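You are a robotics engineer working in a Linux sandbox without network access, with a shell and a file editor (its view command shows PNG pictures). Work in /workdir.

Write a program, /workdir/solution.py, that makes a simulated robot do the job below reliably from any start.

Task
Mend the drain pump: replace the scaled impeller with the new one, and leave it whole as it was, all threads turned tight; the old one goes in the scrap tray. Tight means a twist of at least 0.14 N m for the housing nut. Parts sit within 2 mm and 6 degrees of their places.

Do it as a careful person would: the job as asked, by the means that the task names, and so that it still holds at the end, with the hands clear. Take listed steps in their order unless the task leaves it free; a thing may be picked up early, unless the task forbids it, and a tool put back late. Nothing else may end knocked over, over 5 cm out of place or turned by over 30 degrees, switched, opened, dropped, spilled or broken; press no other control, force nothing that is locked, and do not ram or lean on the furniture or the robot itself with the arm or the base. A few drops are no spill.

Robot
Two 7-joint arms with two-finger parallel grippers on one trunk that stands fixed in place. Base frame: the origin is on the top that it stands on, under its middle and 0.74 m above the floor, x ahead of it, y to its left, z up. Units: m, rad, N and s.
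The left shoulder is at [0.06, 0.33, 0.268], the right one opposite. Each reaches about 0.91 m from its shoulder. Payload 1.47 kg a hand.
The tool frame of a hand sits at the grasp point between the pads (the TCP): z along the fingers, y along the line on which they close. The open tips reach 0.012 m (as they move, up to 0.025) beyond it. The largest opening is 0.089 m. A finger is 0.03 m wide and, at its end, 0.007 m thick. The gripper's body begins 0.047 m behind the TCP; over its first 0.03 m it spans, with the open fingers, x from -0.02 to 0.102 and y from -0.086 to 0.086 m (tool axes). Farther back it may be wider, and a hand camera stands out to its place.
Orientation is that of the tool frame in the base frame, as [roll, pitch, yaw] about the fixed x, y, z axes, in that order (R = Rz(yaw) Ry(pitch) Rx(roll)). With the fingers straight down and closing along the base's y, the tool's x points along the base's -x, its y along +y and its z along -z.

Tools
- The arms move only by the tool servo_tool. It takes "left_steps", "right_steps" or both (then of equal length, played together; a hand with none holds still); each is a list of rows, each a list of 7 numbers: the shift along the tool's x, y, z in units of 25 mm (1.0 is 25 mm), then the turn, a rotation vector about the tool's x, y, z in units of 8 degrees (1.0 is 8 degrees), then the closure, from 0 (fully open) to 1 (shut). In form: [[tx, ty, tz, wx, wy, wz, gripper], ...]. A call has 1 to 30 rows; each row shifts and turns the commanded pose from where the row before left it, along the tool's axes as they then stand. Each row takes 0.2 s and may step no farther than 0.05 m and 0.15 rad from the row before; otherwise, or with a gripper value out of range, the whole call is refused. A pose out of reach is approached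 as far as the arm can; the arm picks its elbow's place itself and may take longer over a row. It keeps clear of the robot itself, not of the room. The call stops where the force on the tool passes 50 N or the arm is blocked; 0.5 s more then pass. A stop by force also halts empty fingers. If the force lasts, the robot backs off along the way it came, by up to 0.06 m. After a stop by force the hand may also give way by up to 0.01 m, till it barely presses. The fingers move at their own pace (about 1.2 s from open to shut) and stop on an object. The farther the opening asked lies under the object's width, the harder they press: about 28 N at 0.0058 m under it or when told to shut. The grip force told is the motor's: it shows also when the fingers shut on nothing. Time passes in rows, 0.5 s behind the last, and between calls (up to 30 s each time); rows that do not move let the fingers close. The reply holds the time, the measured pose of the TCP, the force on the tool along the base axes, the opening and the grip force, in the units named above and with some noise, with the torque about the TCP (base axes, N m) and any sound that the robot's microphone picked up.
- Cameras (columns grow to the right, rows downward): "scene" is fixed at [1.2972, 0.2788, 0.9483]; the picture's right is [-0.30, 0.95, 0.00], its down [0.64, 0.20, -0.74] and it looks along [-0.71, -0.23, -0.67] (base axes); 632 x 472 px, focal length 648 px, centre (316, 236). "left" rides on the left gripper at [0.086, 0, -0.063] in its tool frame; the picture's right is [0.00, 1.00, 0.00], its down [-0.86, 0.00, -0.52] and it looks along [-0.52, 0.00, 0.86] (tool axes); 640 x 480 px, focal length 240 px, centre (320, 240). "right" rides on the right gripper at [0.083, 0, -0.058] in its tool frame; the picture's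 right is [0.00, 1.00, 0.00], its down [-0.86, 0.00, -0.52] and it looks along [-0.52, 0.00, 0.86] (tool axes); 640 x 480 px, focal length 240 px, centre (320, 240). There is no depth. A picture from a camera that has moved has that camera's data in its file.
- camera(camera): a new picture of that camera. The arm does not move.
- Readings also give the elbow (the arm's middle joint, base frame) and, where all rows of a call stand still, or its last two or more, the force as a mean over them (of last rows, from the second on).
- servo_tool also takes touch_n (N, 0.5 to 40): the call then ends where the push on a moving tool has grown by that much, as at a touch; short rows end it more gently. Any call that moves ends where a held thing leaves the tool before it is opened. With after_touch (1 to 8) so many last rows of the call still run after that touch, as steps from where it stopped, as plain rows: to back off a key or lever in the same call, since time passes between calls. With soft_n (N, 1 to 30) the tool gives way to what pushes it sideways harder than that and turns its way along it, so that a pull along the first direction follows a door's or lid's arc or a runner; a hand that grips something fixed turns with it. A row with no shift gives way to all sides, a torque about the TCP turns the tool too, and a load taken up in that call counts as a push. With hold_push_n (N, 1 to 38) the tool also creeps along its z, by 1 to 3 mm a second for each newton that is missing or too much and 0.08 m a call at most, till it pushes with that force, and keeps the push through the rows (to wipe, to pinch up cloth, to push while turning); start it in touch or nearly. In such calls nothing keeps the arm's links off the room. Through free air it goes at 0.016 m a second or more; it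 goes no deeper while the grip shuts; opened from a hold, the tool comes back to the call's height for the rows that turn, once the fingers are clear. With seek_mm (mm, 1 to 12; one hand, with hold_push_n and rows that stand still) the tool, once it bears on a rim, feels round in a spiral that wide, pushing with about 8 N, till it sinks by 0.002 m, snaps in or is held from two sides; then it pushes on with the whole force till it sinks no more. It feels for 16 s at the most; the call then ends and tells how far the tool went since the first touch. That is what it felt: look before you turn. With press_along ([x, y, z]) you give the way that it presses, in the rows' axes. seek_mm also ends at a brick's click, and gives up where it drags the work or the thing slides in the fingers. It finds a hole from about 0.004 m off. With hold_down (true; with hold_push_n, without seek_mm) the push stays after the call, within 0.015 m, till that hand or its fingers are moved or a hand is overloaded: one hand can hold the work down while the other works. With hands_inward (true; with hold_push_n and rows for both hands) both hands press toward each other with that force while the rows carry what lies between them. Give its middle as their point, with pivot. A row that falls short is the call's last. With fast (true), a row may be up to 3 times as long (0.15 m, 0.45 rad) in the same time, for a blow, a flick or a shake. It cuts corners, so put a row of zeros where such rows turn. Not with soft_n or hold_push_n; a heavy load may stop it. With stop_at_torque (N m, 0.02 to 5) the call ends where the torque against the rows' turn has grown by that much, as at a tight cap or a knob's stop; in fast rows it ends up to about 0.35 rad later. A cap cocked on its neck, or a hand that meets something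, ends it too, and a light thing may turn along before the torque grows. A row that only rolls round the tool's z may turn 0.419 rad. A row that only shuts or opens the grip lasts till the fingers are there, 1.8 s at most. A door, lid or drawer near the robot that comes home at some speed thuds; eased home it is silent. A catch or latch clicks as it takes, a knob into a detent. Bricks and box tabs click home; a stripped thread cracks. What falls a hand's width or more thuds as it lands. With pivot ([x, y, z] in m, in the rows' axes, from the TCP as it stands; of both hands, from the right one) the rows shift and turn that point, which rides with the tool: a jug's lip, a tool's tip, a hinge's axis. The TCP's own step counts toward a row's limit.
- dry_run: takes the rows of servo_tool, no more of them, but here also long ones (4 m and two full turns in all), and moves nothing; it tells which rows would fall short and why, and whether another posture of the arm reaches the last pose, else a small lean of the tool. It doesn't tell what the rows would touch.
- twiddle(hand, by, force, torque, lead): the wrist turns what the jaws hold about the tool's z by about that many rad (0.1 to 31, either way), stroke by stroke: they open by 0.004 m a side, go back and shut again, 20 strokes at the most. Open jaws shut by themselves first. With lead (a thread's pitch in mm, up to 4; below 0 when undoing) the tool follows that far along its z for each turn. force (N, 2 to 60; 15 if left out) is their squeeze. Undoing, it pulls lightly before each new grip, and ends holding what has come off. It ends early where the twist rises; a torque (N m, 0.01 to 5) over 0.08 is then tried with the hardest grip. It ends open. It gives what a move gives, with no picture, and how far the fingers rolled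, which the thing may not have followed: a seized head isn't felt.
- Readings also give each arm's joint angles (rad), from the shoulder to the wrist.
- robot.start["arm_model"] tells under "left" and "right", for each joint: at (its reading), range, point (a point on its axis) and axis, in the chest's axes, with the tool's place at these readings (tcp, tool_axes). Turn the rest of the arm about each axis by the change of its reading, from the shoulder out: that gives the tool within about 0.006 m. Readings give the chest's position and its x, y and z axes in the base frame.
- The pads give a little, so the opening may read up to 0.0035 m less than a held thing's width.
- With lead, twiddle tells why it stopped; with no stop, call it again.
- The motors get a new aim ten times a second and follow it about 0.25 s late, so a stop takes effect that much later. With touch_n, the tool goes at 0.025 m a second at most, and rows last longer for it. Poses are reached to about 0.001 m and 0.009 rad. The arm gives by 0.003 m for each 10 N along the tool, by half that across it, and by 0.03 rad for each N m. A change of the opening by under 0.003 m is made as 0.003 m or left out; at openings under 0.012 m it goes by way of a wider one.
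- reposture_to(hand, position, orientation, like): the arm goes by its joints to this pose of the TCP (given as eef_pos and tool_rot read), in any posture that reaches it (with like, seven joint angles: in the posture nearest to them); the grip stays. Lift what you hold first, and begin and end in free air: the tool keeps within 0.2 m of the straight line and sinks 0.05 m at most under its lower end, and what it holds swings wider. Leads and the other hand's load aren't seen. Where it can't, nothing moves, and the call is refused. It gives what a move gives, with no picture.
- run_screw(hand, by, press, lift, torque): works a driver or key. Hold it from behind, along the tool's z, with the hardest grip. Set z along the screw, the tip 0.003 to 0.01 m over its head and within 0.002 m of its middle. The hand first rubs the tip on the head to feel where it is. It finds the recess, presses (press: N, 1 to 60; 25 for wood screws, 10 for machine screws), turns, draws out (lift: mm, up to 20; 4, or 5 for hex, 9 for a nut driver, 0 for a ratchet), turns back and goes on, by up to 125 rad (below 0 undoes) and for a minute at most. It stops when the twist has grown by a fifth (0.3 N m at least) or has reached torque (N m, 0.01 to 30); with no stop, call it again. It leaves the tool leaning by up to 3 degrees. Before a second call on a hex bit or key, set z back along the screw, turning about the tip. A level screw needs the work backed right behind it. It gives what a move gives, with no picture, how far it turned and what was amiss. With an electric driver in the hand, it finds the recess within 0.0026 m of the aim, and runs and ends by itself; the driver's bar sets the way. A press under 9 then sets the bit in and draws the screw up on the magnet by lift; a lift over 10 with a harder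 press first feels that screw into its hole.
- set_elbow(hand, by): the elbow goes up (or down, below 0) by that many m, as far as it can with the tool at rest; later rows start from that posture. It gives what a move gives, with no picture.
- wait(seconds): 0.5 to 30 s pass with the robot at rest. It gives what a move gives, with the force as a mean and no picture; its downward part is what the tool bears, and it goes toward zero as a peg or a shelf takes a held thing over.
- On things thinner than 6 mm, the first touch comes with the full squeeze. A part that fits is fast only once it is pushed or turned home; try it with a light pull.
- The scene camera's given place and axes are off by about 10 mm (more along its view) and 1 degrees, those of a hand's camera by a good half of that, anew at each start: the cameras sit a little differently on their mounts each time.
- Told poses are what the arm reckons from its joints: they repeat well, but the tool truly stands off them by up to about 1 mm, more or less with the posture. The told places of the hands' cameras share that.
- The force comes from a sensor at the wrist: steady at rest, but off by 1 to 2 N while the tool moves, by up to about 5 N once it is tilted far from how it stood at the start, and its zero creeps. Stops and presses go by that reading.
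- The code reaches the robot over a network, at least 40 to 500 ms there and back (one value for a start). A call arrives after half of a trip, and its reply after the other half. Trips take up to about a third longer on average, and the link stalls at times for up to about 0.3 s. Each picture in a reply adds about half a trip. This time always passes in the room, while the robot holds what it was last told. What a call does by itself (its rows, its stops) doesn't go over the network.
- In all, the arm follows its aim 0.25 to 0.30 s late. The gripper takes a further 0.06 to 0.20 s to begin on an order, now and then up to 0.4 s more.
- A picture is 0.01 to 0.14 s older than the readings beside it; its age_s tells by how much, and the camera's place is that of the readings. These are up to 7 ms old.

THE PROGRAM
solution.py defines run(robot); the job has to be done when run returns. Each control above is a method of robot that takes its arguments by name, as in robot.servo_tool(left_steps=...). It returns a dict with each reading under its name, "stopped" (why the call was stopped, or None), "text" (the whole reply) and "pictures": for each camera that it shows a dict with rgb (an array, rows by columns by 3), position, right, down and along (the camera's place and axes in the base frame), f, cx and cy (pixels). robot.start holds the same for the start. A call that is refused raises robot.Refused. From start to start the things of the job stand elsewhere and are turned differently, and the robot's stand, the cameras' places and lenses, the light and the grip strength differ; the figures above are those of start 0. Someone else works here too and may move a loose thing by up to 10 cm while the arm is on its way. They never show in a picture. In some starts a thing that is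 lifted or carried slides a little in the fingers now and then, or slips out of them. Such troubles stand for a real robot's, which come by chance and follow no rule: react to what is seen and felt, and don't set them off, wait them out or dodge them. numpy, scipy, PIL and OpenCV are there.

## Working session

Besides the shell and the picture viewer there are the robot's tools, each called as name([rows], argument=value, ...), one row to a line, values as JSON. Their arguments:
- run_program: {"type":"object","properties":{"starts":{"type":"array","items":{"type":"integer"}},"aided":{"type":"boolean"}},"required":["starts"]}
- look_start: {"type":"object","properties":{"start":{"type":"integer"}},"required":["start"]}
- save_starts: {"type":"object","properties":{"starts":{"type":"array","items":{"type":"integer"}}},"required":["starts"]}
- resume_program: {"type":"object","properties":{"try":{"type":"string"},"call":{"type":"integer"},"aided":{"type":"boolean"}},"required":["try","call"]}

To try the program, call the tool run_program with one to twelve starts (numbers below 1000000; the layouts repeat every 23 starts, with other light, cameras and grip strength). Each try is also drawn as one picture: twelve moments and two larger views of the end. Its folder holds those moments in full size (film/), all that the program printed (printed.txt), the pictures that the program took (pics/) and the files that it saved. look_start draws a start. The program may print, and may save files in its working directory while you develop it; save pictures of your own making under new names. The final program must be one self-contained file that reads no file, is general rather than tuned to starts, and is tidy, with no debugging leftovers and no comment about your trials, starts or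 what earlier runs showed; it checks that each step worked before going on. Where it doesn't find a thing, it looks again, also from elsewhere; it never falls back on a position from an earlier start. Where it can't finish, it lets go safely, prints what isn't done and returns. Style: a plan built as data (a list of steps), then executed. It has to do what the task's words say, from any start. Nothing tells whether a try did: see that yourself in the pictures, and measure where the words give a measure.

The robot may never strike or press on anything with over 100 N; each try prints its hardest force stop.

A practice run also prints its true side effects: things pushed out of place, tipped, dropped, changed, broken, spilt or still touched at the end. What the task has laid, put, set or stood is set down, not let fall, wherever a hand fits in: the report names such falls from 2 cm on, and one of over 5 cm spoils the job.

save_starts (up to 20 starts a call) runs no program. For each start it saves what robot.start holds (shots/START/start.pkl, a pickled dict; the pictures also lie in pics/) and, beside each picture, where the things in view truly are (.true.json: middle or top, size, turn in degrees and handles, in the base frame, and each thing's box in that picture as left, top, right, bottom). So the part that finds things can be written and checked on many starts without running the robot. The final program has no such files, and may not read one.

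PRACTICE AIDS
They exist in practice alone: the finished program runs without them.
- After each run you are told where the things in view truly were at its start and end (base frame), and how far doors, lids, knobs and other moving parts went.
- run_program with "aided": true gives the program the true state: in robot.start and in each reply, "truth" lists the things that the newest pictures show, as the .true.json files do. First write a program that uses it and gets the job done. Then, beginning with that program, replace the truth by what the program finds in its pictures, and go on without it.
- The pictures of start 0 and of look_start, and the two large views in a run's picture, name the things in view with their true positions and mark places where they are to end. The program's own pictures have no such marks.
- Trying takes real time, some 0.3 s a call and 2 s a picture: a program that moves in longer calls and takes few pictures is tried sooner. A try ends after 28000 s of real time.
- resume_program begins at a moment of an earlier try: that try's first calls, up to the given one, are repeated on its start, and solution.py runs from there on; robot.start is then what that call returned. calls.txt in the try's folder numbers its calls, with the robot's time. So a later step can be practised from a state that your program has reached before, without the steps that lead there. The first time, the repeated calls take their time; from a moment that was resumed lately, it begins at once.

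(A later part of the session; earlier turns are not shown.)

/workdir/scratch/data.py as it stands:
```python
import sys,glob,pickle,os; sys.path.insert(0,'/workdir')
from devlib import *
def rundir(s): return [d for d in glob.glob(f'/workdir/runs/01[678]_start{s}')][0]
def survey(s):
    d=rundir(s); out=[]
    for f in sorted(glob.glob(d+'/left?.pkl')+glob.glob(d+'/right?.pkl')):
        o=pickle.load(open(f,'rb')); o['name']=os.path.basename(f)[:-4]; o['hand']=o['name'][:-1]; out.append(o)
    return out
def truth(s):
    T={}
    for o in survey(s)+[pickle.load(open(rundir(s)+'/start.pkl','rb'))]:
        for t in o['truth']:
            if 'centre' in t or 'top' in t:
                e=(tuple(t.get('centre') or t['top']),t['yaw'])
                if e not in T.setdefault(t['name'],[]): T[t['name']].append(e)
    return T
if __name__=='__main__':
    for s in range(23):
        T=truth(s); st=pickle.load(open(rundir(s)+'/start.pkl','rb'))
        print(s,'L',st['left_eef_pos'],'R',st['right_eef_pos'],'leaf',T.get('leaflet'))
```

```bash
cd /workdir; cat src/b_vision.py; cat harness.py; cat solution.py; cat build.sh
```

```text
# ---------------------------------------------------------------------------- pictures

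CELL = 0.004
GRID = np.stack(np.meshgrid(np.arange(-0.5, 1.0, CELL), np.arange(-1.0, 1.0, CELL), [0.0],
                            indexing="ij"), -1)[:, :, 0]
UNDER_ROBOT = np.mgrid[0:0.2:0.01, -0.45:0.45:0.01, 0:1].reshape(3, -1).T
LEAFLET_WIDTH, LEAFLET_DEPTH, LEAFLET_HEIGHT = 0.42, 0.193, 0.265
LEAFLET_LEAN = np.radians(30)


def blur(image, sigma):
    return cv2.GaussianBlur(np.asarray(image, np.float32), (0, 0), sigma)


def ramp(value, zero, one):
    return np.clip((value - zero) / (one - zero), 0, 1)


def disc(outer, inner=-1.0):
    size = int(np.ceil(outer))
    distance = np.hypot(*np.mgrid[-size:size + 1, -size:size + 1])
    return ((distance <= outer) & (distance > inner)).astype(np.float32)


def ring_mean(image, outer, inner=-1.0, cell=CELL):
    """The mean of a top-down image over a disc or ring round each of its cells."""
    kernel = disc(outer / cell, inner / cell)
    return cv2.filter2D(np.asarray(image, np.float32), -1, kernel / kernel.sum(),
                        borderType=cv2.BORDER_CONSTANT)


def opened(mask, radius):
    kernel = disc(radius).astype(np.uint8)
    return cv2.morphologyEx(mask.astype(np.uint8), cv2.MORPH_OPEN, kernel) > 0


def distance_map(point, points=GRID):
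    return np.hypot(points[..., 0] - point[0], points[..., 1] - point[1])


def peak(score, points=GRID):
    index = np.unravel_index(np.argmax(score), score.shape)
    return points[index].copy(), float(score[index])


def patch(centre, half, cell):
    """A level square of points round a centre."""
    steps = np.arange(-round(half / cell), round(half / cell) + 1) * cell
    return centre + np.stack(np.meshgrid(steps, steps, [0.0], indexing="ij"), -1)[:, :, 0]


class View:
    """A hand camera's picture, sorted by colour and tied to the base frame."""

    def __init__(self, picture, mount, ground=UNDER_ROBOT):
        left, _, right = np.linalg.svd([picture[axis] for axis in ("right", "down", "along")])
        self.told_axes = (left @ right).T
        self.told_eye = np.asarray(picture["position"], float)
        self.focal = picture["f"]
        self.middle = np.array([picture["cx"], picture["cy"]]) - 0.5
        self.mount = mount
        self.rgb = np.asarray(picture["rgb"], np.float32)
        self.sort_colours(ground)

    def sort_colours(self, ground):
        """Rate each pixel against the brown of the table, sampled at the ground points."""
        log = np.log(blur(self.rgb, 0.8) + 3)
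        sharp = log[..., 0] - log[..., 1], log[..., 1] - log[..., 2], log[..., 1]
        red, yellow, light = (blur(channel, 1.5) for channel in sharp)
        warm = (red > 0.1) & (red < 0.55) & (yellow > 0.06) & (yellow < 0.65)
        warm &= (red > 0.5 * yellow) & (red < 2 * yellow)
        bare = self.sample(opened(warm, 3), ground) > 0.99
        if bare.sum() > 30:
            usual = [np.median(self.sample(c, ground)[bare]) for c in (yellow - red, light)]
        else:
            usual = [np.median(c[warm]) if warm.any() else 0.0 for c in (yellow - red, light)]
        yellower, lighter = yellow - red - usual[0], light - usual[1]
        self.brown = warm & (yellower > -0.2) & (yellower / 0.2 + np.maximum(lighter, -0.1) / 0.9 < 0.9)
        self.floor = (yellow > 0.2) & (red > 0) & ~self.brown
        labels, _ = ndimage.label(opened(self.brown, 2))
        self.table = np.isin(labels, labels[opened(self.brown, 7)]) & (labels > 0)
        red, yellow, self.light = sharp[0], sharp[1], sharp[2] - usual[1]
        self.grey = ramp(red, 0.1, 0.03) * ramp(red, -0.3, -0.2) * ramp(yellow, 0.25, 0.15)
        self.pale = self.grey * ramp(self.light, 0.1, 0.5)
        self.red = ramp(red - yellow, 0.2, 0.4)
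        self.brass = ramp(yellow - red, 0.1, 0.3) * ramp(self.light, 0.0, 0.4)

    @property
    def eye(self):
        return self.told_eye + self.told_axes @ self.mount[:3]

    def project(self, points, mount=None):
        """Pixels of points; mount is the camera's shift and turn from where it is told to be."""
        mount = self.mount if mount is None else mount
        axes = self.told_axes @ Rotation.from_rotvec(mount[3:]).as_matrix()
        rays = (points - self.told_eye - self.told_axes @ mount[:3]) @ axes
        return rays[..., :2] / np.maximum(rays[..., 2:], 1e-3) * self.focal + self.middle

    def sample(self, image, points):
        """The image's values where it shows the points; zero outside it."""
        pixels = np.clip(self.project(points), -9, 2000).astype(np.float32)
        values = cv2.remap(np.asarray(image, np.float32), np.atleast_2d(pixels[..., 0]),
                           np.atleast_2d(pixels[..., 1]), cv2.INTER_LINEAR)
        return values.reshape(points.shape[:-1] + image.shape[2:])


# ---------------------------------------------------------------------------- finding things from afar

def map_table(views):
    """How many views show bare table at each cell of the grid."""
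    votes = sum(view.sample(view.table, GRID) for view in views)
    against = sum(view.sample(view.floor, GRID) for view in views)
    labels, _ = ndimage.label(opened((votes > 0.5) & (blur(votes, 2) > blur(against, 2)), 3))
    support = np.bincount(labels.ravel(), weights=(votes * (labels > 0)).ravel())
    return votes * (labels == np.argmax(support)) * (labels > 0)


def on_table(table):
    """The cells within the table's outline, whatever stands on them."""
    outline = np.zeros(table.shape, np.uint8)
    cells = cv2.findNonZero((table > 0).astype(np.uint8))
    if cells is not None:
        cv2.fillConvexPoly(outline, cv2.convexHull(cells), 1)
    return outline > 0


def spot_pump(views, table):
    """The pump shows as three brass blobs on a circle. Gives its middle, a nut's bearing, a score."""
    blobs = 0
    for view in views:
        brass = view.sample(view.brass, GRID + 0.088 * UP)
        blobs = blobs + np.clip(ring_mean(brass, 0.009) - ring_mean(brass, 0.03, 0.02), 0, 1)
    blobs = blur(blobs, 1.0)
    covered = on_table(table) & (ring_mean(table > 0, 0.04) < 0.3)
    best = None, 0.0, 0.0
    for bearing in np.radians(np.arange(0, 120, 4)):
        shifts = np.rint(STUD_CIRCLE / CELL * heading(bearing + np.radians([0, 120, 240]))).astype(int)
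        product = np.prod([np.roll(blobs, -shift[:2], (0, 1)) for shift in shifts], 0)
        middle, score = peak(np.cbrt(product) * covered)
        if score > best[2]:
            best = middle, bearing, score
    return best


def tray_score(views):
    return sum(ramp(ring_mean(view.sample(view.red, GRID + 0.018 * UP), 0.06), 0.3, 1.0) for view in views)


def impeller_score(views):
    """The new impeller shows as a pale disc with table all round it."""
    level = GRID + 0.008 * UP
    return sum(ring_mean(view.sample(view.pale, level), 0.019)
               * ramp(ring_mean(view.sample(view.brown, level), 0.046, 0.034), 0.6, 0.9) for view in views)


def spot_leaflet(table, pump):
    """The middle and yaw of the leaflet's front edge, from the gap that it leaves in the table."""
    bare = blur(table > 0, 1.5)
    along = np.linspace(-1, 1, 20) * (LEAFLET_WIDTH / 2 - 0.015)
    ends = np.array([-1, 1]) * (LEAFLET_WIDTH / 2 + 0.015)
    probes = [(u, v, -1 / 60) for u in along for v in (0.012, 0.06, 0.12)]
    probes += [(u, -0.012, 1 / 40) for u in along] + [(u, v, 1 / 12) for u in ends for v in (0.01, 0.03, 0.05)]
    u, v, weights = np.array(probes).T

    def score(poses):
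        x, y, yaw = poses.T[..., None]
        cos, sin = np.cos(yaw), np.sin(yaw)
        cells = [(x + cos * u - sin * v - GRID[0, 0, 0]) / CELL, (y + sin * u + cos * v - GRID[0, 0, 1]) / CELL]
        faces_pump = (pump[1] - y) * cos - (pump[0] - x) * sin < -0.05
        return ndimage.map_coordinates(bare, cells, order=1) @ weights * faces_pump[:, 0]

    borders = GRID[::3, ::3][np.abs(bare[::3, ::3] - 0.5) < 0.4]
    poses = np.array([(x, y, yaw) for x, y, _ in borders for yaw in np.radians(np.arange(0, 360, 6))])
    poses = poses[np.argsort(-score(poses))[:20]]
    for step in (0.008, 0.004, 0.002):
        poses = (poses[:, None] + np.mgrid[-2:3, -2:3, -2:3].reshape(3, -1).T * [step, step, 4 * step]).reshape(-1, 3)
        poses = poses[np.argsort(-score(poses))[:4]]
    return poses[0] if score(poses[:1])[0] > 0.6 else None


# ---------------------------------------------------------------------------- measuring from close by
# Each locator gives the foot and the yaw of an upright thing within an area, or None.

FINE = 0.0004


@dataclass
class Area:
    """Where to look for a foot: within reach of a point and level with it, but not at taken places."""
    middle: np.ndarray
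    reach: float
    taken: list = field(default_factory=list)
    yaw: float = None            # the thing's yaw, where that is roughly known

    def points(self, height, margin, cell=FINE):
        return patch(self.middle + height * UP, self.reach + margin, cell)

    def peak(self, score, points):
        allowed = distance_map(self.middle, points) < self.reach
        for place in self.taken:
            allowed &= distance_map(place, points) > 0.015
        return peak(score * allowed, points)


def fine_mean(image, outer, inner=-1.0):
    return ring_mean(image, outer, inner, FINE)


def rim_step(image, radius):
    """How much brighter a fine top-down image is just inside a circle than just outside it."""
    return fine_mean(image, radius, radius - 0.0016) - fine_mean(image, radius + 0.0016, radius)


def bore_middle(view, near, radius):
    """The middle of a dark bore in a bright level face."""
    for _ in range(3):
        points = patch(near, radius + 0.0025, FINE / 2)
        out = distance_map(near, points) - radius
        value = view.sample(view.rgb[..., :2].mean(-1), points)
        face, bore = np.median(value[(out > 0.0012) & (out < 0.0022)]), value[out < -radius / 2].mean()
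        weight = ramp((face - value) / max(face - bore, 1.0), 0.3, 0.7) * (out < 0.002)
        if weight.any():
            near = np.tensordot(weight, points, 2) / weight.sum()
    return near


def locate_nut(view, area):
    points = area.points(NUT.height, 0.012)
    light = view.sample(view.light, points)
    bore = fine_mean(light, 0.0085, 0.0045) - fine_mean(light, 0.0022)
    bright = ramp(fine_mean(ramp(light, 0.0, 0.3), 0.0085, 0.0045), 0.7, 0.95)
    brass = ramp(fine_mean(view.sample(view.brass, points), 0.011, 0.004), 0.0, 0.15)
    top, score = area.peak(bore * bright * (0.3 + 0.7 * brass), points)
    return (bore_middle(view, top, 0.0027) - NUT.height * UP, 0.0) if score > 0.12 else None


def locate_housing(view, area):
    points = area.points(0.005, 0.07)
    flange = fine_mean(view.sample(view.pale, points), 0.06, 0.04)
    middle, score = area.peak(rim_step(view.sample(view.light, points), 0.063) * ramp(flange, 0.2, 0.5), points)
    if score < 0.1:
        return None
    yaws = np.radians(np.arange(0, 360, 0.5)) if area.yaw is None else area.yaw + np.radians(np.arange(-20, 20, 0.5))
    holes = middle + STUD_CIRCLE * heading(yaws[:, None] + STUD_ANGLES)
    around = holes[..., None, :] + 0.0065 * heading(np.arange(8) * np.pi / 4)
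    face = np.sort(view.sample(view.light, around.reshape(len(yaws), -1, 3)).reshape(-1, 3, 8))[..., 1]
    darkness = np.clip(face - view.sample(view.light, holes), 0, 0.8)
    outlet = middle + 0.012 * UP + np.linspace(0.05, 0.074, 7)[:, None] * heading(yaws)[:, None]
    best = np.argmax(darkness.sum(1) + 0.3 * view.sample(view.pale, outlet).mean(1))
    seen = darkness[best] > 0.25
    if seen.sum() < 2:
        return None
    found = np.array([bore_middle(view, hole, 0.0035) for hole in holes[best, seen]])

    def misfit(guess):
        return (guess[:2] + STUD_CIRCLE * heading(guess[2] + STUD_ANGLES[seen])[:, :2] - found[:, :2]).ravel()

    fit = least_squares(misfit, np.r_[middle[:2], yaws[best]], x_scale=1e-3).x
    return at_height(fit, area.middle[2]), fit[2]


def locate_impeller(view, area):
    points = area.points(0.0015, 0.027)
    pale = view.sample(view.pale, points)
    rim = rim_step(view.sample(view.light, points), IMPELLER.radius) + rim_step(pale, IMPELLER.radius)
    middle, score = area.peak(rim * ramp(fine_mean(pale, 0.023), 0.1, 0.4), points)
    if score < 0.2:
        return None
    foot = at_height(middle, area.middle[2])
    yaws = np.radians(np.arange(360))
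    vanes = foot + VANE_HEIGHT * UP + np.linspace(0.011, 0.022, 12)[:, None, None] * heading(yaws)
    light = view.sample(view.light, vanes).mean(0)
    edges = np.abs(np.roll(light, 2) - np.roll(light, -2)).reshape(6, -1).sum(0)
    return foot, yaws[np.argmax(ndimage.gaussian_filter1d(edges, 3, mode="wrap"))]


def locate_scaled(view, area):
    """The scaled impeller shows as a mottled disc on an even ground."""
    points = area.points(0.008, 0.036)
    mottled = view.sample(ramp(np.abs(view.light - blur(view.light, 3)), 0.04, 0.15), points)
    middle, score = area.peak(fine_mean(mottled, 0.024) - fine_mean(mottled, 0.035, 0.028), points)
    return (at_height(middle, area.middle[2]), 0.0) if score > 0.25 else None


def locate_tray(view, area):
    cell = 0.001
    points = area.points(0.02, 0.09, cell)
    labels, _ = ndimage.label(opened(view.sample(view.red, points) > 0.5, 2))
    sizes = np.bincount(labels.ravel())[1:] * cell ** 2
    if not (sizes > 0.005).any():
        return None
    middle, sides, _ = cv2.minAreaRect((points[labels == 1 + np.argmax(sizes)][:, :2] / cell).astype(np.float32))
    whole = np.abs(np.sort(sides) * cell - TRAY_SIZE).max() < 0.018
    return (at_height(middle, 0.0) * cell, 0.0) if whole else None


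def nut_seats(middle, yaw):
    return at_height(middle, NUT.seat) + STUD_CIRCLE * heading(yaw + STUD_ANGLES)


def calibrate(views, middle, yaw, doubt):
    """Fit the camera's mount, and the pump's middle and outlet yaw, to the nuts in the views.

    doubt is how far the given middle may be off. Gives the three, or None where they don't fit.
    """
    sightings = []
    for view in views:
        nuts = [locate_nut(view, Area(seat, 0.04)) for seat in nut_seats(middle, yaw)]
        sightings += [(view, index, view.project(nut[0] + NUT.height * UP)) for index, nut in enumerate(nuts) if nut]
    if len(sightings) < 8:
        return None

    def misfit(guess, turn):
        tops = np.roll(nut_seats(guess[6:8], guess[8]), turn, 0) + NUT.height * UP
        seen = [view.project(tops[index], guess[:6]) - pixel for view, index, pixel in sightings]
        return np.concatenate(seen + [guess[:3] * 20, guess[3:6] * 15, (guess[6:8] - middle[:2]) * 0.2 / doubt])

    fits = []
    for turn in range(3):
        start = np.r_[np.zeros(6), middle[:2], yaw + turn * 2 * np.pi / 3]
        fits.append(least_squares(misfit, start, args=(turn,), loss="soft_l1", f_scale=0.5, x_scale=1e-3))
    best = min(fits, key=lambda fit: fit.cost)
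    if np.percentile(np.abs(best.fun[:2 * len(sightings)]), 75) > 1.0:
        return None
    return best.x[:6], at_height(best.x[6:8], 0.0), best.x[8]


"""development harness: records calls, compares locators with the truth, replays a recording"""
import sys,os,pickle,time,traceback,builtins,importlib.util
import numpy as np
np.set_printoptions(precision=4,suppress=True,linewidth=250)
def load(path):
    out=[]
    with open(path,'rb') as f:
        while True:
            try: out.append(pickle.load(f))
            except EOFError: return out
class Done(Exception): pass
class Rec:
    class Refused(Exception): pass
    def __init__(s,robot,replay=None,upto=0,out='.'):
        s.robot=robot; s.old=replay; s.upto=upto; s.n=0; s.k=0; s.job=None
        s.start=replay[0] if replay else robot.start; s.last=s.start; s.truth=s.start.get('truth'); s.title=''
        s.f=open(out+'/log.pkl','wb') if robot else None; s.txt=open(out+'/log.txt','w',buffering=1)
        s.dump(s.start); s.locs=open(out+'/locs.pkl','wb')
    def dump(s,x):
        if s.f: pickle.dump(x,s.f); s.f.flush()
    def note(s,*a): s.txt.write(' '.join(map(str,a))+'\n')
    def __getattr__(s,tool):
        def call(**kw):
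            s.k+=1
            if s.old and s.n<s.upto:
                if s.k>=len(s.old): raise Done()
                t,k,o=s.old[s.k]
                if t!=tool: s.note('REPLAY MISMATCH',s.k,t,tool); raise Done('mismatch at %d: %s vs %s'%(s.n,t,tool))
            elif s.robot is None: raise Done()
            else:
                try: o=getattr(s.robot,tool)(**kw)
                except s.robot.Refused as e: o=str(e)
            s.dump((tool,kw,o))
            if isinstance(o,str): s.note('REFUSED',tool,{k:v for k,v in kw.items() if 'steps' not in k},o); raise s.Refused(o)
            s.n+=1
            if 'left_eef_pos' in o: s.last=o
            if o.get('truth') is not None: s.truth=o['truth']
            s.line(tool,kw,o); return o
        return call
    def line(s,tool,kw,o):
        if tool=='camera': s.note(s.n,'camera',kw['camera']); return
        h=kw.get('hand') or ('left' if 'left_steps' in kw else 'right'); rows=kw.get(h+'_steps')
        g={k:v for k,v in kw.items() if k in('touch_n','stop_at_torque','hold_push_n','seek_mm')}
        d=''
        if rows: r=np.array(rows); d=f"{len(rows)}r dz{r[:,2].sum()*25:.1f} roll{np.radians(r[:,5].sum()*8):.2f} g{r[-1,6]:.2f}"
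        elif 'like' in kw: d='like'+str(np.round(kw['like'],2).tolist())
        ex={k:v for k,v in o.items() if not k.startswith(('left_','right_','chest')) and k not in('text','truth','pictures','time_s','stopped')}
        s.note(s.n,f"t{o['time_s']:.0f}",h[0],tool[:5],d,g or '','p',o[h+'_eef_pos'],'q',np.round(o[h+'_joint angles'],2).tolist(),'F',o[h+'_contact_force'],'Tz',o[h+'_torque'][2],'w',o[h+'_gripper_width'],o[h+'_finger_force'],(o['stopped'] or '')[:90],ex or '',s.held(h))
    def true(s,name,near):
        key={'housing':'pump housing'}.get(name,'housing nut' if 'nut' in name else name); c=[]
        for t in s.truth or []:
            if t['name']==key and 'centre' in t:
                yaw=np.radians(t['yaw']); p=np.array(t['centre'],float)
                if key=='pump housing': yaw-=np.pi/2; p[:2]-=0.006*np.array([np.cos(yaw),np.sin(yaw)])
                p[2]-={'pump housing':.025,'housing nut':.0145}.get(key,.013)
                c.append((p,yaw,t['tilt']))
        return min(c,key=lambda x:np.linalg.norm(x[0]-near)) if c else None
    def held(s,h):
        if not s.job: return ''
        a=s.job.arms[h=='right']
        if not a.hold: return ''
        from scipy.spatial.transform import Rotation
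        p=np.array(s.last[h+'_eef_pos']); R=Rotation.from_euler('xyz',s.last[h+'_tool_rot']).as_matrix()
        t=s.true(a.hold.part.name,p)
        if t is None: return ''
        return f"HELD {np.round((R.T@(t[0]-p)-a.hold.offset)*1e3,1).tolist()} tilt {t[2]}"
def drive(robot,assist=False,replay=None,upto=0,out='.',hook=None):
    spec=importlib.util.spec_from_file_location('main','/workdir/main.py'); M=importlib.util.module_from_spec(spec); sys.modules['main']=M; spec.loader.exec_module(M)
    if robot: open(out+'/main_used.py','w').write(open('/workdir/main.py').read())
    r=Rec(robot,load(replay) if replay else None,upto,out)
    init=M.Job.__init__
    def i2(self,rb): init(self,rb); r.job=self
    M.Job.__init__=i2
    def pr(*a):
        t=' '.join(map(str,a)); r.note('##',t)
        if t.startswith(' ') or t[0].isupper(): builtins.print(f"[{r.n} t{r.last['time_s']:.0f} {r.title}]",t)
        else: r.title=t
    M.print=pr
    loc=M.Job.locate
    def l2(self,view,part,foot,reach,yaw=None):
        f=loc(self,view,part,foot,reach,yaw); t=r.true(part.name,foot)
        pickle.dump(dict(k=r.k,name=part.name,foot=np.array(foot),reach=reach,yaw=yaw,mount=view.mount.copy(),found=f,true=t,place=part.place,title=r.title),r.locs); r.locs.flush()
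        if t is None: r.note('  LOC',part.name,reach,f); return f
        per={'housing':2*np.pi,'new impeller':np.pi/3}.get(part.name)
        inside=M.apart(t[0],foot)<reach
        e=None if f is None else (np.round((f[0]-t[0])*1e3,1).tolist(),round(float(np.degrees(M.wrap(f[1]-t[1],per))),1) if per else '')
        bad=(f is None and inside) or (f is not None and (M.apart(f[0],t[0])>(0.005 if 'scaled' in part.name else 0.002) or (part.name=='housing' and abs(e[1])>1.5)))
        r.note('  LOC',part.name,part.place,reach,'err',e,'off',np.round((t[0]-foot)*1e3,1).tolist(),'tilt',t[2],'MISS' if bad else '')
        if bad and assist: return (M.at_height(t[0],foot[2]),t[1]) if inside else None
        return f
    M.Job.locate=l2
    cal=M.calibrate
    def c2(*a):
        f=cal(*a); t=r.true('housing',a[1]); r.note('  CAL',f,t); return f
    M.calibrate=c2
    if hook: hook(M,r)
    t0=time.process_time()
    try: M.run(r)
    except Done as e: builtins.print('replay ended',e)
    except Exception: builtins.print(traceback.format_exc()[-1500:]); r.note(traceback.format_exc())
    builtins.print('end t',r.last['time_s'],'calls',r.n,'cpu',round(time.process_time()-t0))
    return M,r
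import sys; sys.path.insert(0,'/workdir')
import harness
def run(robot): harness.drive(robot,assist=True)
#!/bin/sh
cd /workdir && cat src/a_parts.py src/b_vision.py src/c_motion.py $(ls src/d_job.py 2>/dev/null) > main.py && python3 -c "import main"
```

```bash
cd /workdir; ls runs | tail -8; ls runs/020*; ls scratch; cat scratch/mock.py; df -h /workdir | tail -1
```

```text
018_start19
018_start20
018_start21
018_start22
020_start0
020_start16
020_start3
020_start8
runs/020_start0:
calls.txt
film
film.png
locs.pkl
log.pkl
log.txt
main_used.py
pics
printed.txt
solution.py

runs/020_start16:
calls.txt
film
film.png
locs.pkl
log.pkl
log.txt
main_used.py
pics
printed.txt
solution.py

runs/020_start3:
calls.txt
film
film.png
locs.pkl
log.pkl
log.txt
main_used.py
pics
printed.txt
solution.py

runs/020_start8:
calls.txt
film
film.png
locs.pkl
log.pkl
log.txt
main_used.py
pics
printed.txt
solution.py
__pycache__
ba0.py
ba1.py
c.png
c2.png
crop.py
data.py
dims.py
grid.py
k1.py
k2.py
kin.py
l0.png
l1.png
l1.py
l2.png
l3.png
leaf.py
m0.png
m1.png
m1.txt
m2.png
m2.txt
m3.png
m8.png
mock.py
mockall.sh
mont.py
ov.py
sv.py
sv2.py
t1.py
t2.py
t3.py
t4.py
tm.py
x0.npy
"""kinematic mock: checks the planning on all layouts"""
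import sys,time,pickle,copy; sys.path.insert(0,'/workdir'); sys.path.insert(0,'/workdir/scratch')
import main; from main import *
import data
np.set_printoptions(precision=3,suppress=True,linewidth=200)
class Fake:
    class Refused(Exception): pass
    def __init__(s,st):
        s.start=pickle.load(open(data.rundir(st)+'/start.pkl','rb')); s.r={k:v for k,v in s.start.items() if k not in('pictures',)}
        s.neck=0; s.t=0; s.mingap=(1,''); s.log=[]; s.calls=0
    def bind(s,job): s.job=job; s.arms={a.name:a for a in job.arms}
    def setq(s,h,q):
        a=s.arms[h]; _,_,p,ax=a.forward(q[None]); s.r=dict(s.r)
        s.r[h+'_joint angles']=q.tolist(); s.r[h+'_eef_pos']=p[0].tolist(); s.r[h+'_tool_rot']=Rotation.from_matrix(ax[0]).as_euler('xyz').tolist()
        if s.job.room.leaflet is not None:
            c,r=a.balls(q[None],a.opening); g=(leaflet_gap(c,s.job.room.leaflet)-r).min()
            if g<s.mingap[0]: s.mingap=(g,h,q)
    def reposture_to(s,hand,position,orientation,like):
        s.calls+=1; s.t+=3; s.setq(hand,np.array(like)); s.r['stopped']=None; return s.r
    def servo_tool(s,left_steps=None,right_steps=None,**g):
        h='left' if left_steps else 'right'; rows=left_steps or right_steps; a=s.arms[h]; s.calls+=1
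        q=np.array(s.r[h+'_joint angles']); _,_,p,ax=a.forward(q[None]); p,ax=p[0],ax[0]
        assert len(rows)<=30
        s.t+=0.9
        for r in rows:
            d=np.array(r[:3])*0.025; w=np.radians(np.array(r[3:6])*8); s.t+=max(0.2,np.linalg.norm(d)/0.025 if 'touch_n' in g else 0)
            assert np.linalg.norm(d)<=0.05 and (np.linalg.norm(w)<=0.15 or (np.abs(r[:5]).max()==0 and abs(w[2])<=0.419)),r
            assert 0<=r[6]<=1
            p=p+ax@d; ax=ax@Rotation.from_rotvec(w).as_matrix()
            if np.abs(r[:6]).max()>0:
                q0=q; q,ok=a.inverse(p[None],ax[None],q[None]); q=q[0]
                if not ok[0] and (abs(q[6])>3.05 or np.linalg.norm(a.forward(q[None])[2][0]-p)>0.002) or abs(q[6]-q0[6])>1: print('   !! row not reached',h,q,p)
                s.setq(h,q)
        s.r=dict(s.r); w=(1-rows[-1][6])*WIDEST
        if w<0.001: w=s.neck
        s.r[h+'_gripper_width']=w; s.r['stopped']=None
        if 'stop_at_torque' in g and s.nut.turned<4.5: s.r['stopped']='torque'
        s.r[h+'_torque']=[0,0,0.2 if w==s.neck else 0]
        return s.r
    def camera(s,camera): s.t+=0.5; return {'pictures':{camera:None}}
def runmock(st,verbose=False):
    f=Fake(st); job=Job(f); f.bind(job); T=data.truth(st)
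    views=[View(o['pic'],np.zeros(6)) for o in data.survey(st)]
    Arm.look=lambda self: f.camera(self.name)
    rv=Job.read_views
    def read(self): self.views=views; return rv(self)
    job.read_views=lambda: read(job)
    (c,yaw),=T['pump housing'][:1]; yaw=np.radians(yaw-90); mid=at_height(c,0)-0.006*heading(yaw)
    main.calibrate=lambda *a:(np.zeros(6),mid,yaw)
    job.locate=lambda view,part,foot,reach,yaw=None:(foot,part.yaw if yaw is None else yaw)
    main.locate_tray=lambda v,a:(at_height(T['scrap tray'][0][0],0),0)
    main.locate_scaled=lambda v,a:(1,0)
    def lower(arm,point,*a): arm.move(point); return 0
    job.lower=lower
    out=[]
    pk=Job.pick; sd=Job.set_down
    def pick(arm,part,grip): f.neck=part.kind.neck; out.append(f"{arm.name[0]}^{part.name[:3]}"+(f"t{np.degrees(tilt_of(grip.axes)):.0f}" if abs(tilt_of(grip.axes))>.05 else '')+(f"s{grip.joints[2]:.1f}" if grip.joints[2] else '')); pk(job,arm,part,grip)
    def setd(arm,foot,grip,place): out.append(f"{arm.name[0]}v{place[:2]}{foot[:2].round(2)}"+(f"t{np.degrees(tilt_of(grip.axes)):.0f}" if abs(tilt_of(grip.axes))>.05 else '')); sd(job,arm,foot,grip,place)
    job.pick=pick; job.set_down=setd
    t0=time.time(); ok=True
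    for title,step,*names in PLAN:
        parts=[job.parts[n] for n in names]
        if parts: f.neck=parts[0].kind.neck; f.nut=parts[0]
        if verbose: print(title,round(f.t),round(time.time()-t0,1))
        if not job.attempt(step,*parts): print('FAILED',title); ok=False; break
    spans=[round(job.turning_place(job.parts[n])[1],1) for n in NUTS] if ok else 0
    print(st,job.worker and job.worker.name,'spans',spans,'t',round(f.t),'calls',f.calls,'cpu',round(time.time()-t0),'leafgap',round(f.mingap[0],3),' '.join(out))
if __name__=='__main__':
    for st in sys.argv[1:]:
        try: runmock(int(st),len(sys.argv)==2)
        except Exception as e:
            if len(sys.argv)==2: raise
            print(st,'EXC',repr(e))
/dev/vda        252G  2.6G   79G   4% /
```

```bash
cd /workdir; cat > scratch/lg.sh <<'EOF'
#!/bin/sh
# lg.sh run from to
sed -E "s/\{'(left|right) joints allow[^}]*\}//; s/\{'touch_n': ([0-9.]+)\}/T\1/; s/\{'stop_at_torque': ([0-9.]+)\}/Q\1/; s/, /,/g; s/stopped because //" runs/$1/log.txt | awk -v a=$2 -v b=$3 '{ if ($1 ~ /^[0-9]+$/) n=$1; if (n>=a && n<=b) print }' | cut -c1-${4:-230}
EOF
chmod +x scratch/lg.sh; scratch/lg.sh 020_start3 1 75
```

```text
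1 t2 l servo 3r dz-52.9 roll0.00 g0.00  p [0.3956,0.5238,0.3927] q [-0.97,-0.31,0.36,1.86,0.11,1.57,2.52] F [0.0,0.2,0.1] Tz -0.01 w 0.0888 0.1  {"left joints allow a turn about the tool's z of": [5.76,-0.524]} 
2 t5 l repos like[-0.97,-0.0,0.27,1.57,0.0,1.57,0.0]  p [0.4209,0.634,0.3921] q [-0.86,0.0,0.16,1.57,0.0,1.57,-0.0] F [-0.1,-0.1,0.3] Tz -0.01 w 0.0888 0.0   
3 t7 r servo 3r dz-38.6 roll0.00 g0.00  p [0.39,0.0358,0.3921] q [0.76,0.08,0.08,1.48,-0.0,1.59,-2.3] F [0.0,0.0,0.1] Tz -0.01 w 0.0888 0.0  {"right joints allow a turn about the tool's z of": [5.236,-0.698]} 
4 t9 r repos like[0.77,0.04,-0.7,1.52,-0.0,1.58,-1.15]  p [0.5395,-0.2941,0.3965] q [0.36,0.03,-0.28,1.52,-0.02,1.58,-1.14] F [0.2,-0.3,0.1] Tz 0.0 w 0.0888 0.1   
5 t12 r repos like[0.77,0.0,-1.47,1.57,0.0,1.57,-0.0]  p [0.4204,-0.6334,0.3917] q [-0.05,-0.0,-0.65,1.58,-0.0,1.57,0.0] F [0.0,0.1,0.2] Tz 0.0 w 0.0888 0.0   
6 t14 l repos like[-0.97,0.0,-0.53,1.57,0.0,1.57,-0.0]  p [0.0945,0.7996,0.3922] q [-1.22,-0.0,-0.28,1.57,0.0,1.57,0.0] F [-0.2,0.1,0.1] Tz 0.01 w 0.0888 0.1   
7 camera left
8 t17 l repos like[-0.97,0.0,0.27,1.57,-0.0,1.57,0.0]  p [0.4194,0.635,0.3926] q [-0.77,0.0,0.07,1.56,0.0,1.58,-0.0] F [0.0,0.0,0.2] Tz 0.0 w 0.0888 0.0   
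9 camera left
10 t20 l repos like[-0.97,0.0,1.07,1.57,-0.0,1.57,0.0]  p [0.5284,0.284,0.3923] q [-0.33,-0.0,0.43,1.57,-0.0,1.57,0.0] F [-0.3,0.1,0.4] Tz -0.01 w 0.0888 0.0   
11 camera left
12 t23 l repos like[-0.97,-0.0,1.72,1.57,0.0,1.57,-0.0]  p [0.4051,0.0095,0.3925] q [-0.8,0.0,1.55,1.57,-0.0,1.57,0.0] F [-0.2,0.3,0.1] Tz 0.0 w 0.0888 0.0   
13 camera left
14 t25 l repos like[-0.97,-0.0,2.27,1.57,0.0,1.57,-0.0]  p [0.1855,-0.1246,0.3926] q [-0.44,-0.01,1.73,1.57,0.01,1.57,-0.01] F [-0.1,-0.5,-0.1] Tz 0.01 w 0.0888 0.0   
15 camera left
16 t28 l repos like[-0.71,-0.01,1.0,1.57,0.01,1.57,-0.0]  p [0.5097,0.1901,0.3952] q [-0.84,-0.01,1.13,1.57,0.01,1.57,-0.01] F [0.0,0.2,0.1] Tz 0.01 w 0.0888 0.1   
17 t30 l repos like[-0.97,0.0,0.27,1.57,-0.0,1.57,0.0]  p [0.42,0.6336,0.3927] q [-1.21,-0.0,0.51,1.57,0.0,1.57,0.0] F [0.4,0.3,0.0] Tz 0.0 w 0.0888 0.1   
18 t32 r repos like[0.36,-0.0,-1.46,1.57,-0.0,1.57,0.0]  p [0.2735,-0.7499,0.392] q [-0.27,-0.0,-0.83,1.57,0.0,1.57,-0.0] F [0.0,-0.2,0.2] Tz 0.01 w 0.0888 0.0   
19 t34 r repos like[0.77,-0.0,-2.27,1.57,-0.0,1.57,0.0]  p [0.093,-0.8,0.3919] q [-0.48,-0.0,-1.02,1.57,0.0,1.57,0.0] F [-0.2,-0.2,0.0] Tz 0.0 w 0.0888 0.0   
20 camera right
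21 t37 r repos like[0.77,0.0,-1.47,1.57,0.0,1.57,-0.0]  p [0.4206,-0.6345,0.3919] q [-0.11,0.0,-0.6,1.57,0.0,1.57,-0.0] F [0.0,0.1,0.2] Tz 0.0 w 0.0888 0.0   
22 camera right
23 t40 r repos like[0.77,0.0,-0.67,1.57,-0.0,1.57,0.0]  p [0.5287,-0.2838,0.3921] q [0.27,0.0,-0.17,1.57,0.0,1.57,-0.0] F [-0.1,-0.2,-0.1] Tz 0.0 w 0.0888 0.0   
24 camera right
25 t42 r repos like[0.77,0.0,-0.02,1.57,0.0,1.57,-0.0]  p [0.4038,-0.0088,0.3917] q [0.58,0.0,0.18,1.57,-0.0,1.57,0.0] F [0.0,0.0,-0.2] Tz 0.0 w 0.0888 0.0   
26 camera right
27 t44 r repos like[0.77,-0.0,0.53,1.57,0.0,1.57,0.0]  p [0.1881,0.1234,0.3922] q [0.84,0.0,0.46,1.57,-0.0,1.57,0.0] F [-0.2,-0.2,0.1] Tz 0.0 w 0.0888 0.1   
28 camera right
29 t47 r repos like[0.8,0.0,-0.5,1.57,-0.0,1.57,-0.0]  p [0.5126,-0.1933,0.3924] q [0.31,0.01,-0.02,1.56,-0.0,1.58,-0.0] F [0.2,0.2,0.1] Tz 0.01 w 0.0888 0.0   
30 t50 r repos like[0.77,0.0,-1.47,1.57,0.0,1.57,-0.0]  p [0.4213,-0.6329,0.3924] q [0.7,0.02,-1.41,1.57,0.02,1.57,-0.01] F [0.1,0.2,0.2] Tz 0.0 w 0.0888 0.0   
## measure the pump
31 t54 r repos like[1.6,-0.0,-2.7,1.57,-0.0,1.57,0.0]  p [0.2738,-0.75,0.392] q [0.43,0.02,-1.54,1.57,0.02,1.57,-0.02] F [0.0,0.1,0.1] Tz 0.0 w 0.0888 0.2   
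32 t57 l repos like[0.05,-0.48,0.26,1.93,-0.0,1.69,-0.91]  p [0.3627,0.2247,0.4194] q [0.07,-0.48,0.24,1.93,-0.0,1.69,-0.9] F [0.0,0.1,0.2] Tz 0.01 w 0.0888 0.1   
33 t60 l repos like[1.32,-0.96,0.0,2.28,-0.0,1.82,-1.82]  p [0.1048,0.1561,0.3918] q [1.31,-0.96,0.0,2.28,0.0,1.82,-1.82] F [0.0,-0.1,0.2] Tz 0.0 w 0.0888 0.0   
34 t62 l servo 8r dz191.8 roll0.00 g0.00  p [0.1045,0.1564,0.1997] q [1.32,-1.16,0.0,2.92,0.0,1.39,-1.83] F [-0.2,0.1,0.2] Tz 0.01 w 0.0888 0.1  {"left joints allow a turn about the tool's z of": [1.047,-3.142]} 
35 camera left
36 t67 l repos like[1.82,-1.16,0.0,2.92,-0.0,1.38,1.82]  p [0.0148,0.1563,0.1993] q [1.76,-1.16,0.06,2.92,0.05,1.39,1.77] F [-0.1,0.0,0.2] Tz 0.01 w 0.0888 0.1   
37 t68 l servo 3r dz39.3 roll0.00 g0.00  p [0.0159,0.1563,0.1598] q [1.75,-1.16,0.06,3.03,0.06,1.27,1.76] F [-0.2,0.1,0.4] Tz 0.01 w 0.0888 0.0  {"left joints allow a turn about the tool's z of": [4.538,-1.222]} 
38 camera left
39 t71 l repos like[1.68,-0.93,-0.0,2.95,-0.0,1.13,2.72]  p [0.0381,0.117,0.1601] q [1.61,-0.94,0.07,2.95,0.06,1.13,2.67] F [-0.2,0.2,0.2] Tz 0.01 w 0.0888 0.1   
40 camera left
41 t72 l servo 2r dz-29.9 roll0.00 g0.00  p [0.038,0.1178,0.1893] q [1.6,-0.97,0.07,2.88,0.06,1.23,2.66] F [-0.1,0.2,-0.1] Tz 0.01 w 0.0888 0.0  {"left joints allow a turn about the tool's z of": [6.283,-0.873]} 
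42 t79 l repos like[1.47,-0.96,0.0,2.88,-0.0,1.23,-2.72]  p [0.0823,0.1176,0.19] q [1.49,-0.96,-0.02,2.88,-0.02,1.23,-2.71] F [-0.2,0.0,0.3] Tz 0.01 w 0.0888 0.0   
43 camera left
  CAL (array([-0.0018,-0.0066, 0.0094,-0.0106, 0.0001,-0.0069]),array([0.0698,0.1559,0.    ]),np.float64(-0.0035190396698179167)) (array([0.07 ,0.155,0.06 ]),np.float64(0.0),0)
44 t83 l servo 8r dz-202.2 roll0.00 g0.00  p [0.0826,0.1182,0.3926] q [1.48,-0.85,-0.01,2.24,-0.01,1.75,-2.72] F [0.0,0.0,0.0] Tz 0.01 w 0.0888 0.0  {"left joints allow a turn about the tool's z of": [1.396,-6.283]} 
45 t86 l repos like[1.52,-0.57,-0.91,2.02,-0.0,1.69,-1.81]  p [0.3269,0.1552,0.3478] q [1.49,-0.55,-0.89,2.02,0.01,1.69,-1.83] F [-0.4,-0.2,1.0] Tz 0.01 w 0.0888 0.1   
46 t88 l repos like[1.56,-0.28,-1.8,1.79,-0.0,1.63,-0.91]  p [0.4558,0.4335,0.2753] q [1.56,-0.28,-1.8,1.79,0.0,1.63,-0.91] F [-0.5,-0.1,1.0] Tz 0.01 w 0.0888 0.1   
47 t91 l repos like[1.6,0.0,-2.7,1.57,0.0,1.57,0.0]  p [0.2751,0.7495,0.3921] q [1.34,-0.0,-2.44,1.57,0.0,1.57,0.0] F [0.2,0.0,0.4] Tz 0.0 w 0.0888 0.0   
48 t93 r repos like[0.98,-0.04,-0.77,1.63,0.02,1.57,-0.02]  p [0.5089,-0.23,0.3811] q [0.97,-0.03,-0.76,1.62,0.02,1.57,-0.03] F [-0.1,0.2,-0.4] Tz -0.01 w 0.0888 0.1   
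49 t96 r repos like[1.55,-0.1,0.0,1.69,-0.0,1.56,-0.02]  p [0.0713,0.1106,0.3916] q [1.49,-0.11,0.05,1.69,0.0,1.56,-0.03] F [-0.4,-0.1,-0.3] Tz -0.01 w 0.0888 0.1   
50 t99 r servo 8r dz191.6 roll-0.00 g0.00  p [0.0677,0.1111,0.1999] q [1.45,-0.06,0.1,2.19,0.01,1.02,-0.02] F [-0.1,0.1,0.0] Tz -0.02 w 0.0888 0.1  {"right joints allow a turn about the tool's z of": [2.967,-2.967]} 
51 camera right
52 t101 r repos like[1.63,0.01,0.0,2.11,-0.0,1.02,1.11]  p [0.0305,0.134,0.1997] q [1.45,0.02,0.18,2.11,-0.0,1.02,1.11] F [-0.2,0.0,-0.1] Tz -0.02 w 0.0888 0.0   
53 t102 r servo 3r dz39.7 roll0.00 g0.00  p [0.0312,0.1329,0.1605] q [1.44,0.06,0.19,2.17,-0.02,0.91,1.13] F [-0.4,0.1,-0.1] Tz -0.01 w 0.0888 0.0  {"right joints allow a turn about the tool's z of": [1.92,-4.189]} 
54 camera right
55 t106 r repos like[1.47,0.07,0.0,2.16,-0.0,0.91,-1.15]  p [0.1093,0.1339,0.1606] q [1.44,0.07,0.03,2.16,0.0,0.91,-1.15] F [-0.1,0.0,-0.1] Tz -0.02 w 0.0888 0.1   
56 camera right
57 t107 r servo 2r dz-29.4 roll0.00 g0.00  p [0.1083,0.1335,0.1903] q [1.43,0.03,0.04,2.12,0.0,0.99,-1.16] F [0.0,-0.2,-0.1] Tz -0.01 w 0.0888 0.0  {"right joints allow a turn about the tool's z of": [4.189,-1.92]} 
58 t109 r repos like[1.48,0.17,0.0,1.94,-0.0,1.03,-2.19]  p [0.1087,0.178,0.1901] q [1.36,0.17,0.12,1.94,-0.02,1.03,-2.18] F [-0.2,0.1,0.0] Tz -0.01 w 0.0888 0.1   
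59 camera right
  CAL (array([ 0.0022,-0.0024,-0.0018,-0.0098, 0.0041, 0.0038]),array([0.0691,0.1539,0.    ]),np.float64(0.005680036509579573)) (array([0.07 ,0.155,0.06 ]),np.float64(0.0),0)
## unscrew the first nut
60 t114 r servo 3r dz-49.9 roll0.00 g0.63  p [0.1088,0.1785,0.2401] q [1.35,0.13,0.13,1.86,-0.02,1.16,-2.18] F [-0.2,0.0,-0.1] Tz -0.02 w 0.0332 0.1  {"right joints allow a turn about the tool's z of": [5.236,-0.873]} 
REFUSED reposture_to {'hand': 'right','position': [0.018115133332839026,0.15364411621925794,0.23999900019377574],'like': [1.657215058950292,0.04533025586401446,8.864290599110996e-06,1.9531441091798598,-0.00011849073244625405,1.142
##   reposture_to was refused: it found no way there; nothing moved
REFUSED reposture_to {'hand': 'right','position': [0.01811513411903347,0.15364410718121607,0.240098997273347],'like': [1.657215036026982,0.04526179129992887,8.88232556985017e-06,1.9529347981920795,-0.00011849350749401211,1.1432546
##   reposture_to was refused: it found no way there; nothing moved
REFUSED reposture_to {'hand': 'right','position': [0.01811513411903347,0.15364410718121607,0.240098997273347],'like': [1.657215036026982,0.04526179129992887,8.88232556985017e-06,1.9529347981920795,-0.00011849350749401211,1.1432546
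##   reposture_to was refused: it found no way there; nothing moved
REFUSED reposture_to {'hand': 'right','position': [0.01811513411903347,0.15364410718121607,0.240098997273347],'like': [1.657215036026982,0.04526179129992887,8.88232556985017e-06,1.9529347981920795,-0.00011849350749401211,1.1432546
##   reposture_to was refused: it found no way there; nothing moved
REFUSED reposture_to {'hand': 'right','position': [0.01811513411903347,0.15364410718121607,0.240098997273347],'like': [1.657215036026982,0.04526179129992887,8.88232556985017e-06,1.9529347981920795,-0.00011849350749401211,1.1432546
##   reposture_to was refused: it found no way there; nothing moved
REFUSED reposture_to {'hand': 'right','position': [0.01811513411903347,0.15364410718121607,0.240098997273347],'like': [1.657215036026982,0.04526179129992887,8.88232556985017e-06,1.9529347981920795,-0.00011849350749401211,1.1432546
##   reposture_to was refused: it found no way there; nothing moved
61 t117 r servo 7r dz-152.0 roll0.00 g0.63  p [0.1093,0.179,0.3916] q [1.33,0.15,0.17,1.39,-0.02,1.6,-2.17] F [0.0,-0.1,-0.2] Tz -0.01 w 0.0332 0.1  {"right joints allow a turn about the tool's z of": [1.571,-0.873]} 
62 t119 r repos like[1.42,0.1,-0.79,1.45,-0.02,1.59,-1.45]  p [0.456,-0.0334,0.4066] q [1.32,0.09,-0.69,1.45,-0.02,1.59,-1.44] F [-0.5,0.1,-0.1] Tz -0.02 w 0.0332 0.1   
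63 t122 r repos like[1.51,0.05,-1.74,1.51,-0.01,1.58,-0.72]  p [0.5252,-0.4344,0.42] q [1.43,0.09,-1.7,1.51,0.04,1.58,-0.76] F [0.0,-0.1,-0.5] Tz -0.02 w 0.0332 0.0   
64 t124 r repos like[1.6,-0.0,-2.7,1.57,0.0,1.57,0.0]  p [0.2729,-0.7502,0.3919] q [1.21,0.0,-2.32,1.57,0.0,1.57,-0.0] F [-0.2,-0.1,-0.2] Tz -0.01 w 0.0332 0.1   
## Not done: unscrew the first nut; lay the first nut aside; unscrew the second nut; lay the second nut aside; unscrew the third nut; lay the third nut aside; lift the housing off and lay it aside; put the scaled impeller in the s
```

View /workdir/runs/020_start3/film.png

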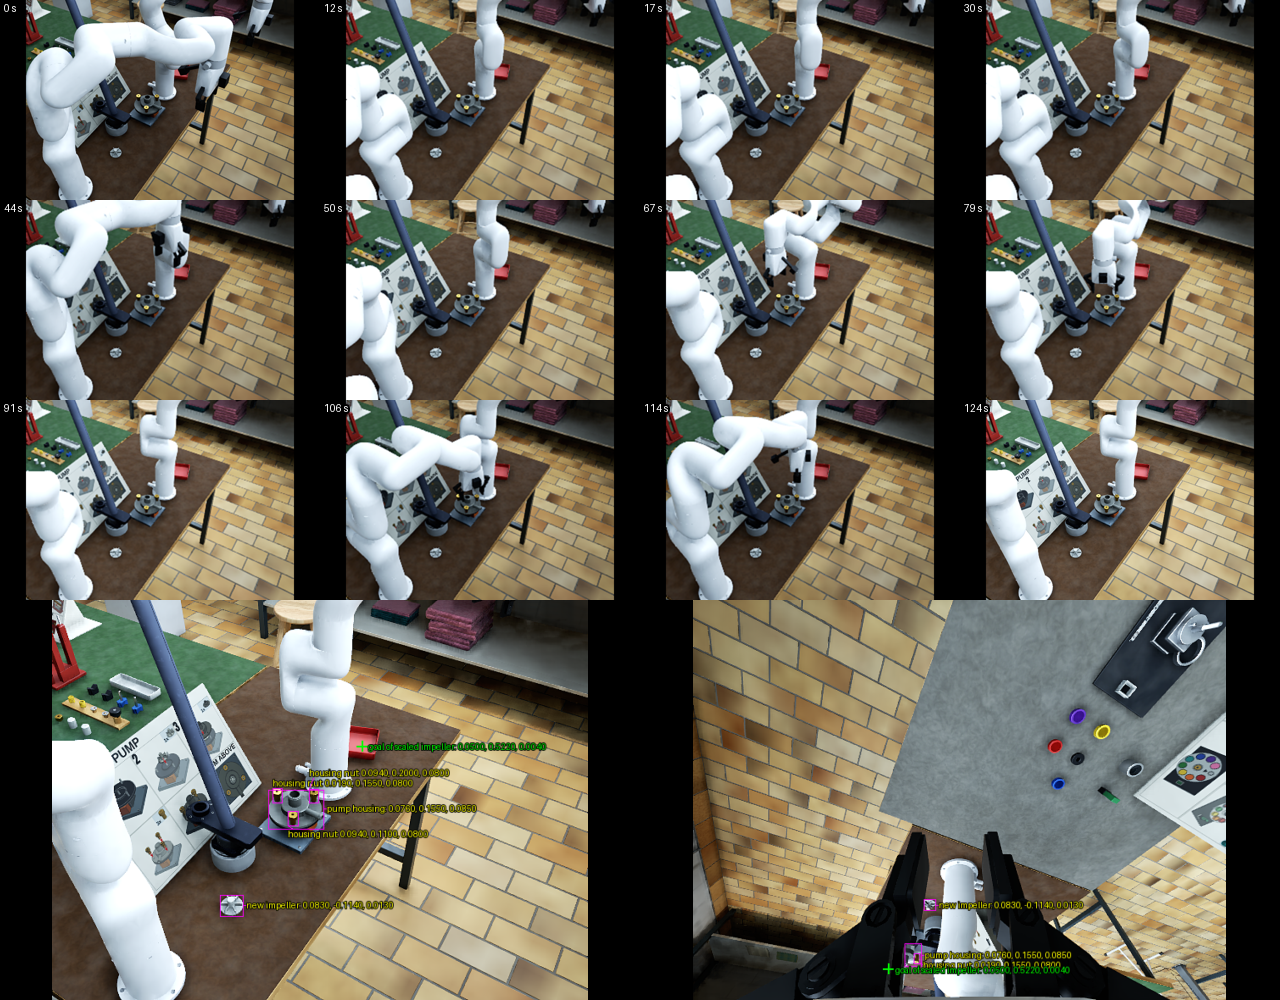

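```bash
cd /workdir; sed -i "s/s\/\\\\{'(left|right) joints allow\[^}\]\*\\\\}\/\/;/s\/\\\\{.(left|right) joints allow[^}]*\\\\}\/\/;/" scratch/lg.sh; cat scratch/lg.sh; cat runs/020_start16/printed.txt | cut -c1-200; grep -a REFUSED runs/020_start16/log.txt | sed -E 's/([0-9]\.[0-9]{3})[0-9]+/\1/g' | uniq | cut -c1-300
```

```text
#!/bin/sh
# lg.sh run from to
sed -E "s/\{.(left|right) joints allow[^}]*\}//; s/\{'touch_n': ([0-9.]+)\}/T\1/; s/\{'stop_at_torque': ([0-9.]+)\}/Q\1/; s/, /,/g; s/stopped because //" runs/$1/log.txt | awk -v a=$2 -v b=$3 '{ if ($1 ~ /^[0-9]+$/) n=$1; if (n>=a && n<=b) print }' | cut -c1-${4:-230}
[182 t462 lay the third nut aside]   reposture_to was refused: it found no way there; nothing moved
[182 t462 lay the third nut aside]   reposture_to was refused: it found no way there; nothing moved
[184 t469 lay the third nut aside]   the third nut slipped out of the fingers
[196 t489 lay the third nut aside]   the third nut is not between the fingers
[267 t632 set the new impeller on the shaft]   the new impeller did not go all the way down
[309 t710 set the housing on the studs]   the housing slid in the fingers
[331 t751 set the housing on the studs] The housing does not show at its place.
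[350 t788 screw the first nut on tight]   the first nut slid in the fingers
[372 t831 screw the first nut on tight]   the first nut slid in the fingers
[388 t865 screw the first nut on tight]   the first nut slid in the fingers
[410 t908 screw the first nut on tight]   the first nut slid in the fingers
[516 t1171 screw the second nut on tight]   the second nut took only 0.03 N m
[554 t1253 screw the second nut on tight]   the second nut took only 0.03 N m
[580 t1306 screw the third nut on tight]   the left arm was stopped (left hand): the arm was blocked (arm near the other arm); the commanded pose is now the measured one
[580 t1306 screw the third nut on tight]   reposture_to was refused: it found no way there; nothing moved
[580 t1306 screw the third nut on tight]   reposture_to was refused: it found no way there; nothing moved
[580 t1306 screw the third nut on tight]   reposture_to was refused: it found no way there; nothing moved
[580 t1306 screw the third nut on tight]   reposture_to was refused: it found no way there; nothing moved
[580 t1306 screw the third nut on tight]   reposture_to was refused: it found no way there; nothing moved
[584 t1319 screw the third nut on tight] Not done: screw the third nut on tight; take the hands away
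end t 1319.3 calls 584 cpu 16
REFUSED reposture_to {'hand': 'left', 'position': [0.011, -0.151, 0.299], 'like': [0.979, 0.025, 0.701, 1.810, -0.020, 1.314, -0.931], 'orientation': [-3.141, 0.004, -2.617]} it found no way there; nothing moved
REFUSED reposture_to {'hand': 'left', 'position': [0.011, -0.151, 0.299], 'like': [0.979, 0.025, 0.701, 1.811, -0.021, 1.313, -0.931], 'orientation': [-3.141, 0.004, -2.617]} it found no way there; nothing moved
REFUSED reposture_to {'hand': 'left', 'position': [-0.036, -0.190, 0.320], 'like': [1.144, 0.222, 0.699, 1.556, -0.144, 1.414, -0.501], 'orientation': [-3.141, -1.174e-05, -2.356]} it found no way there; nothing moved
```

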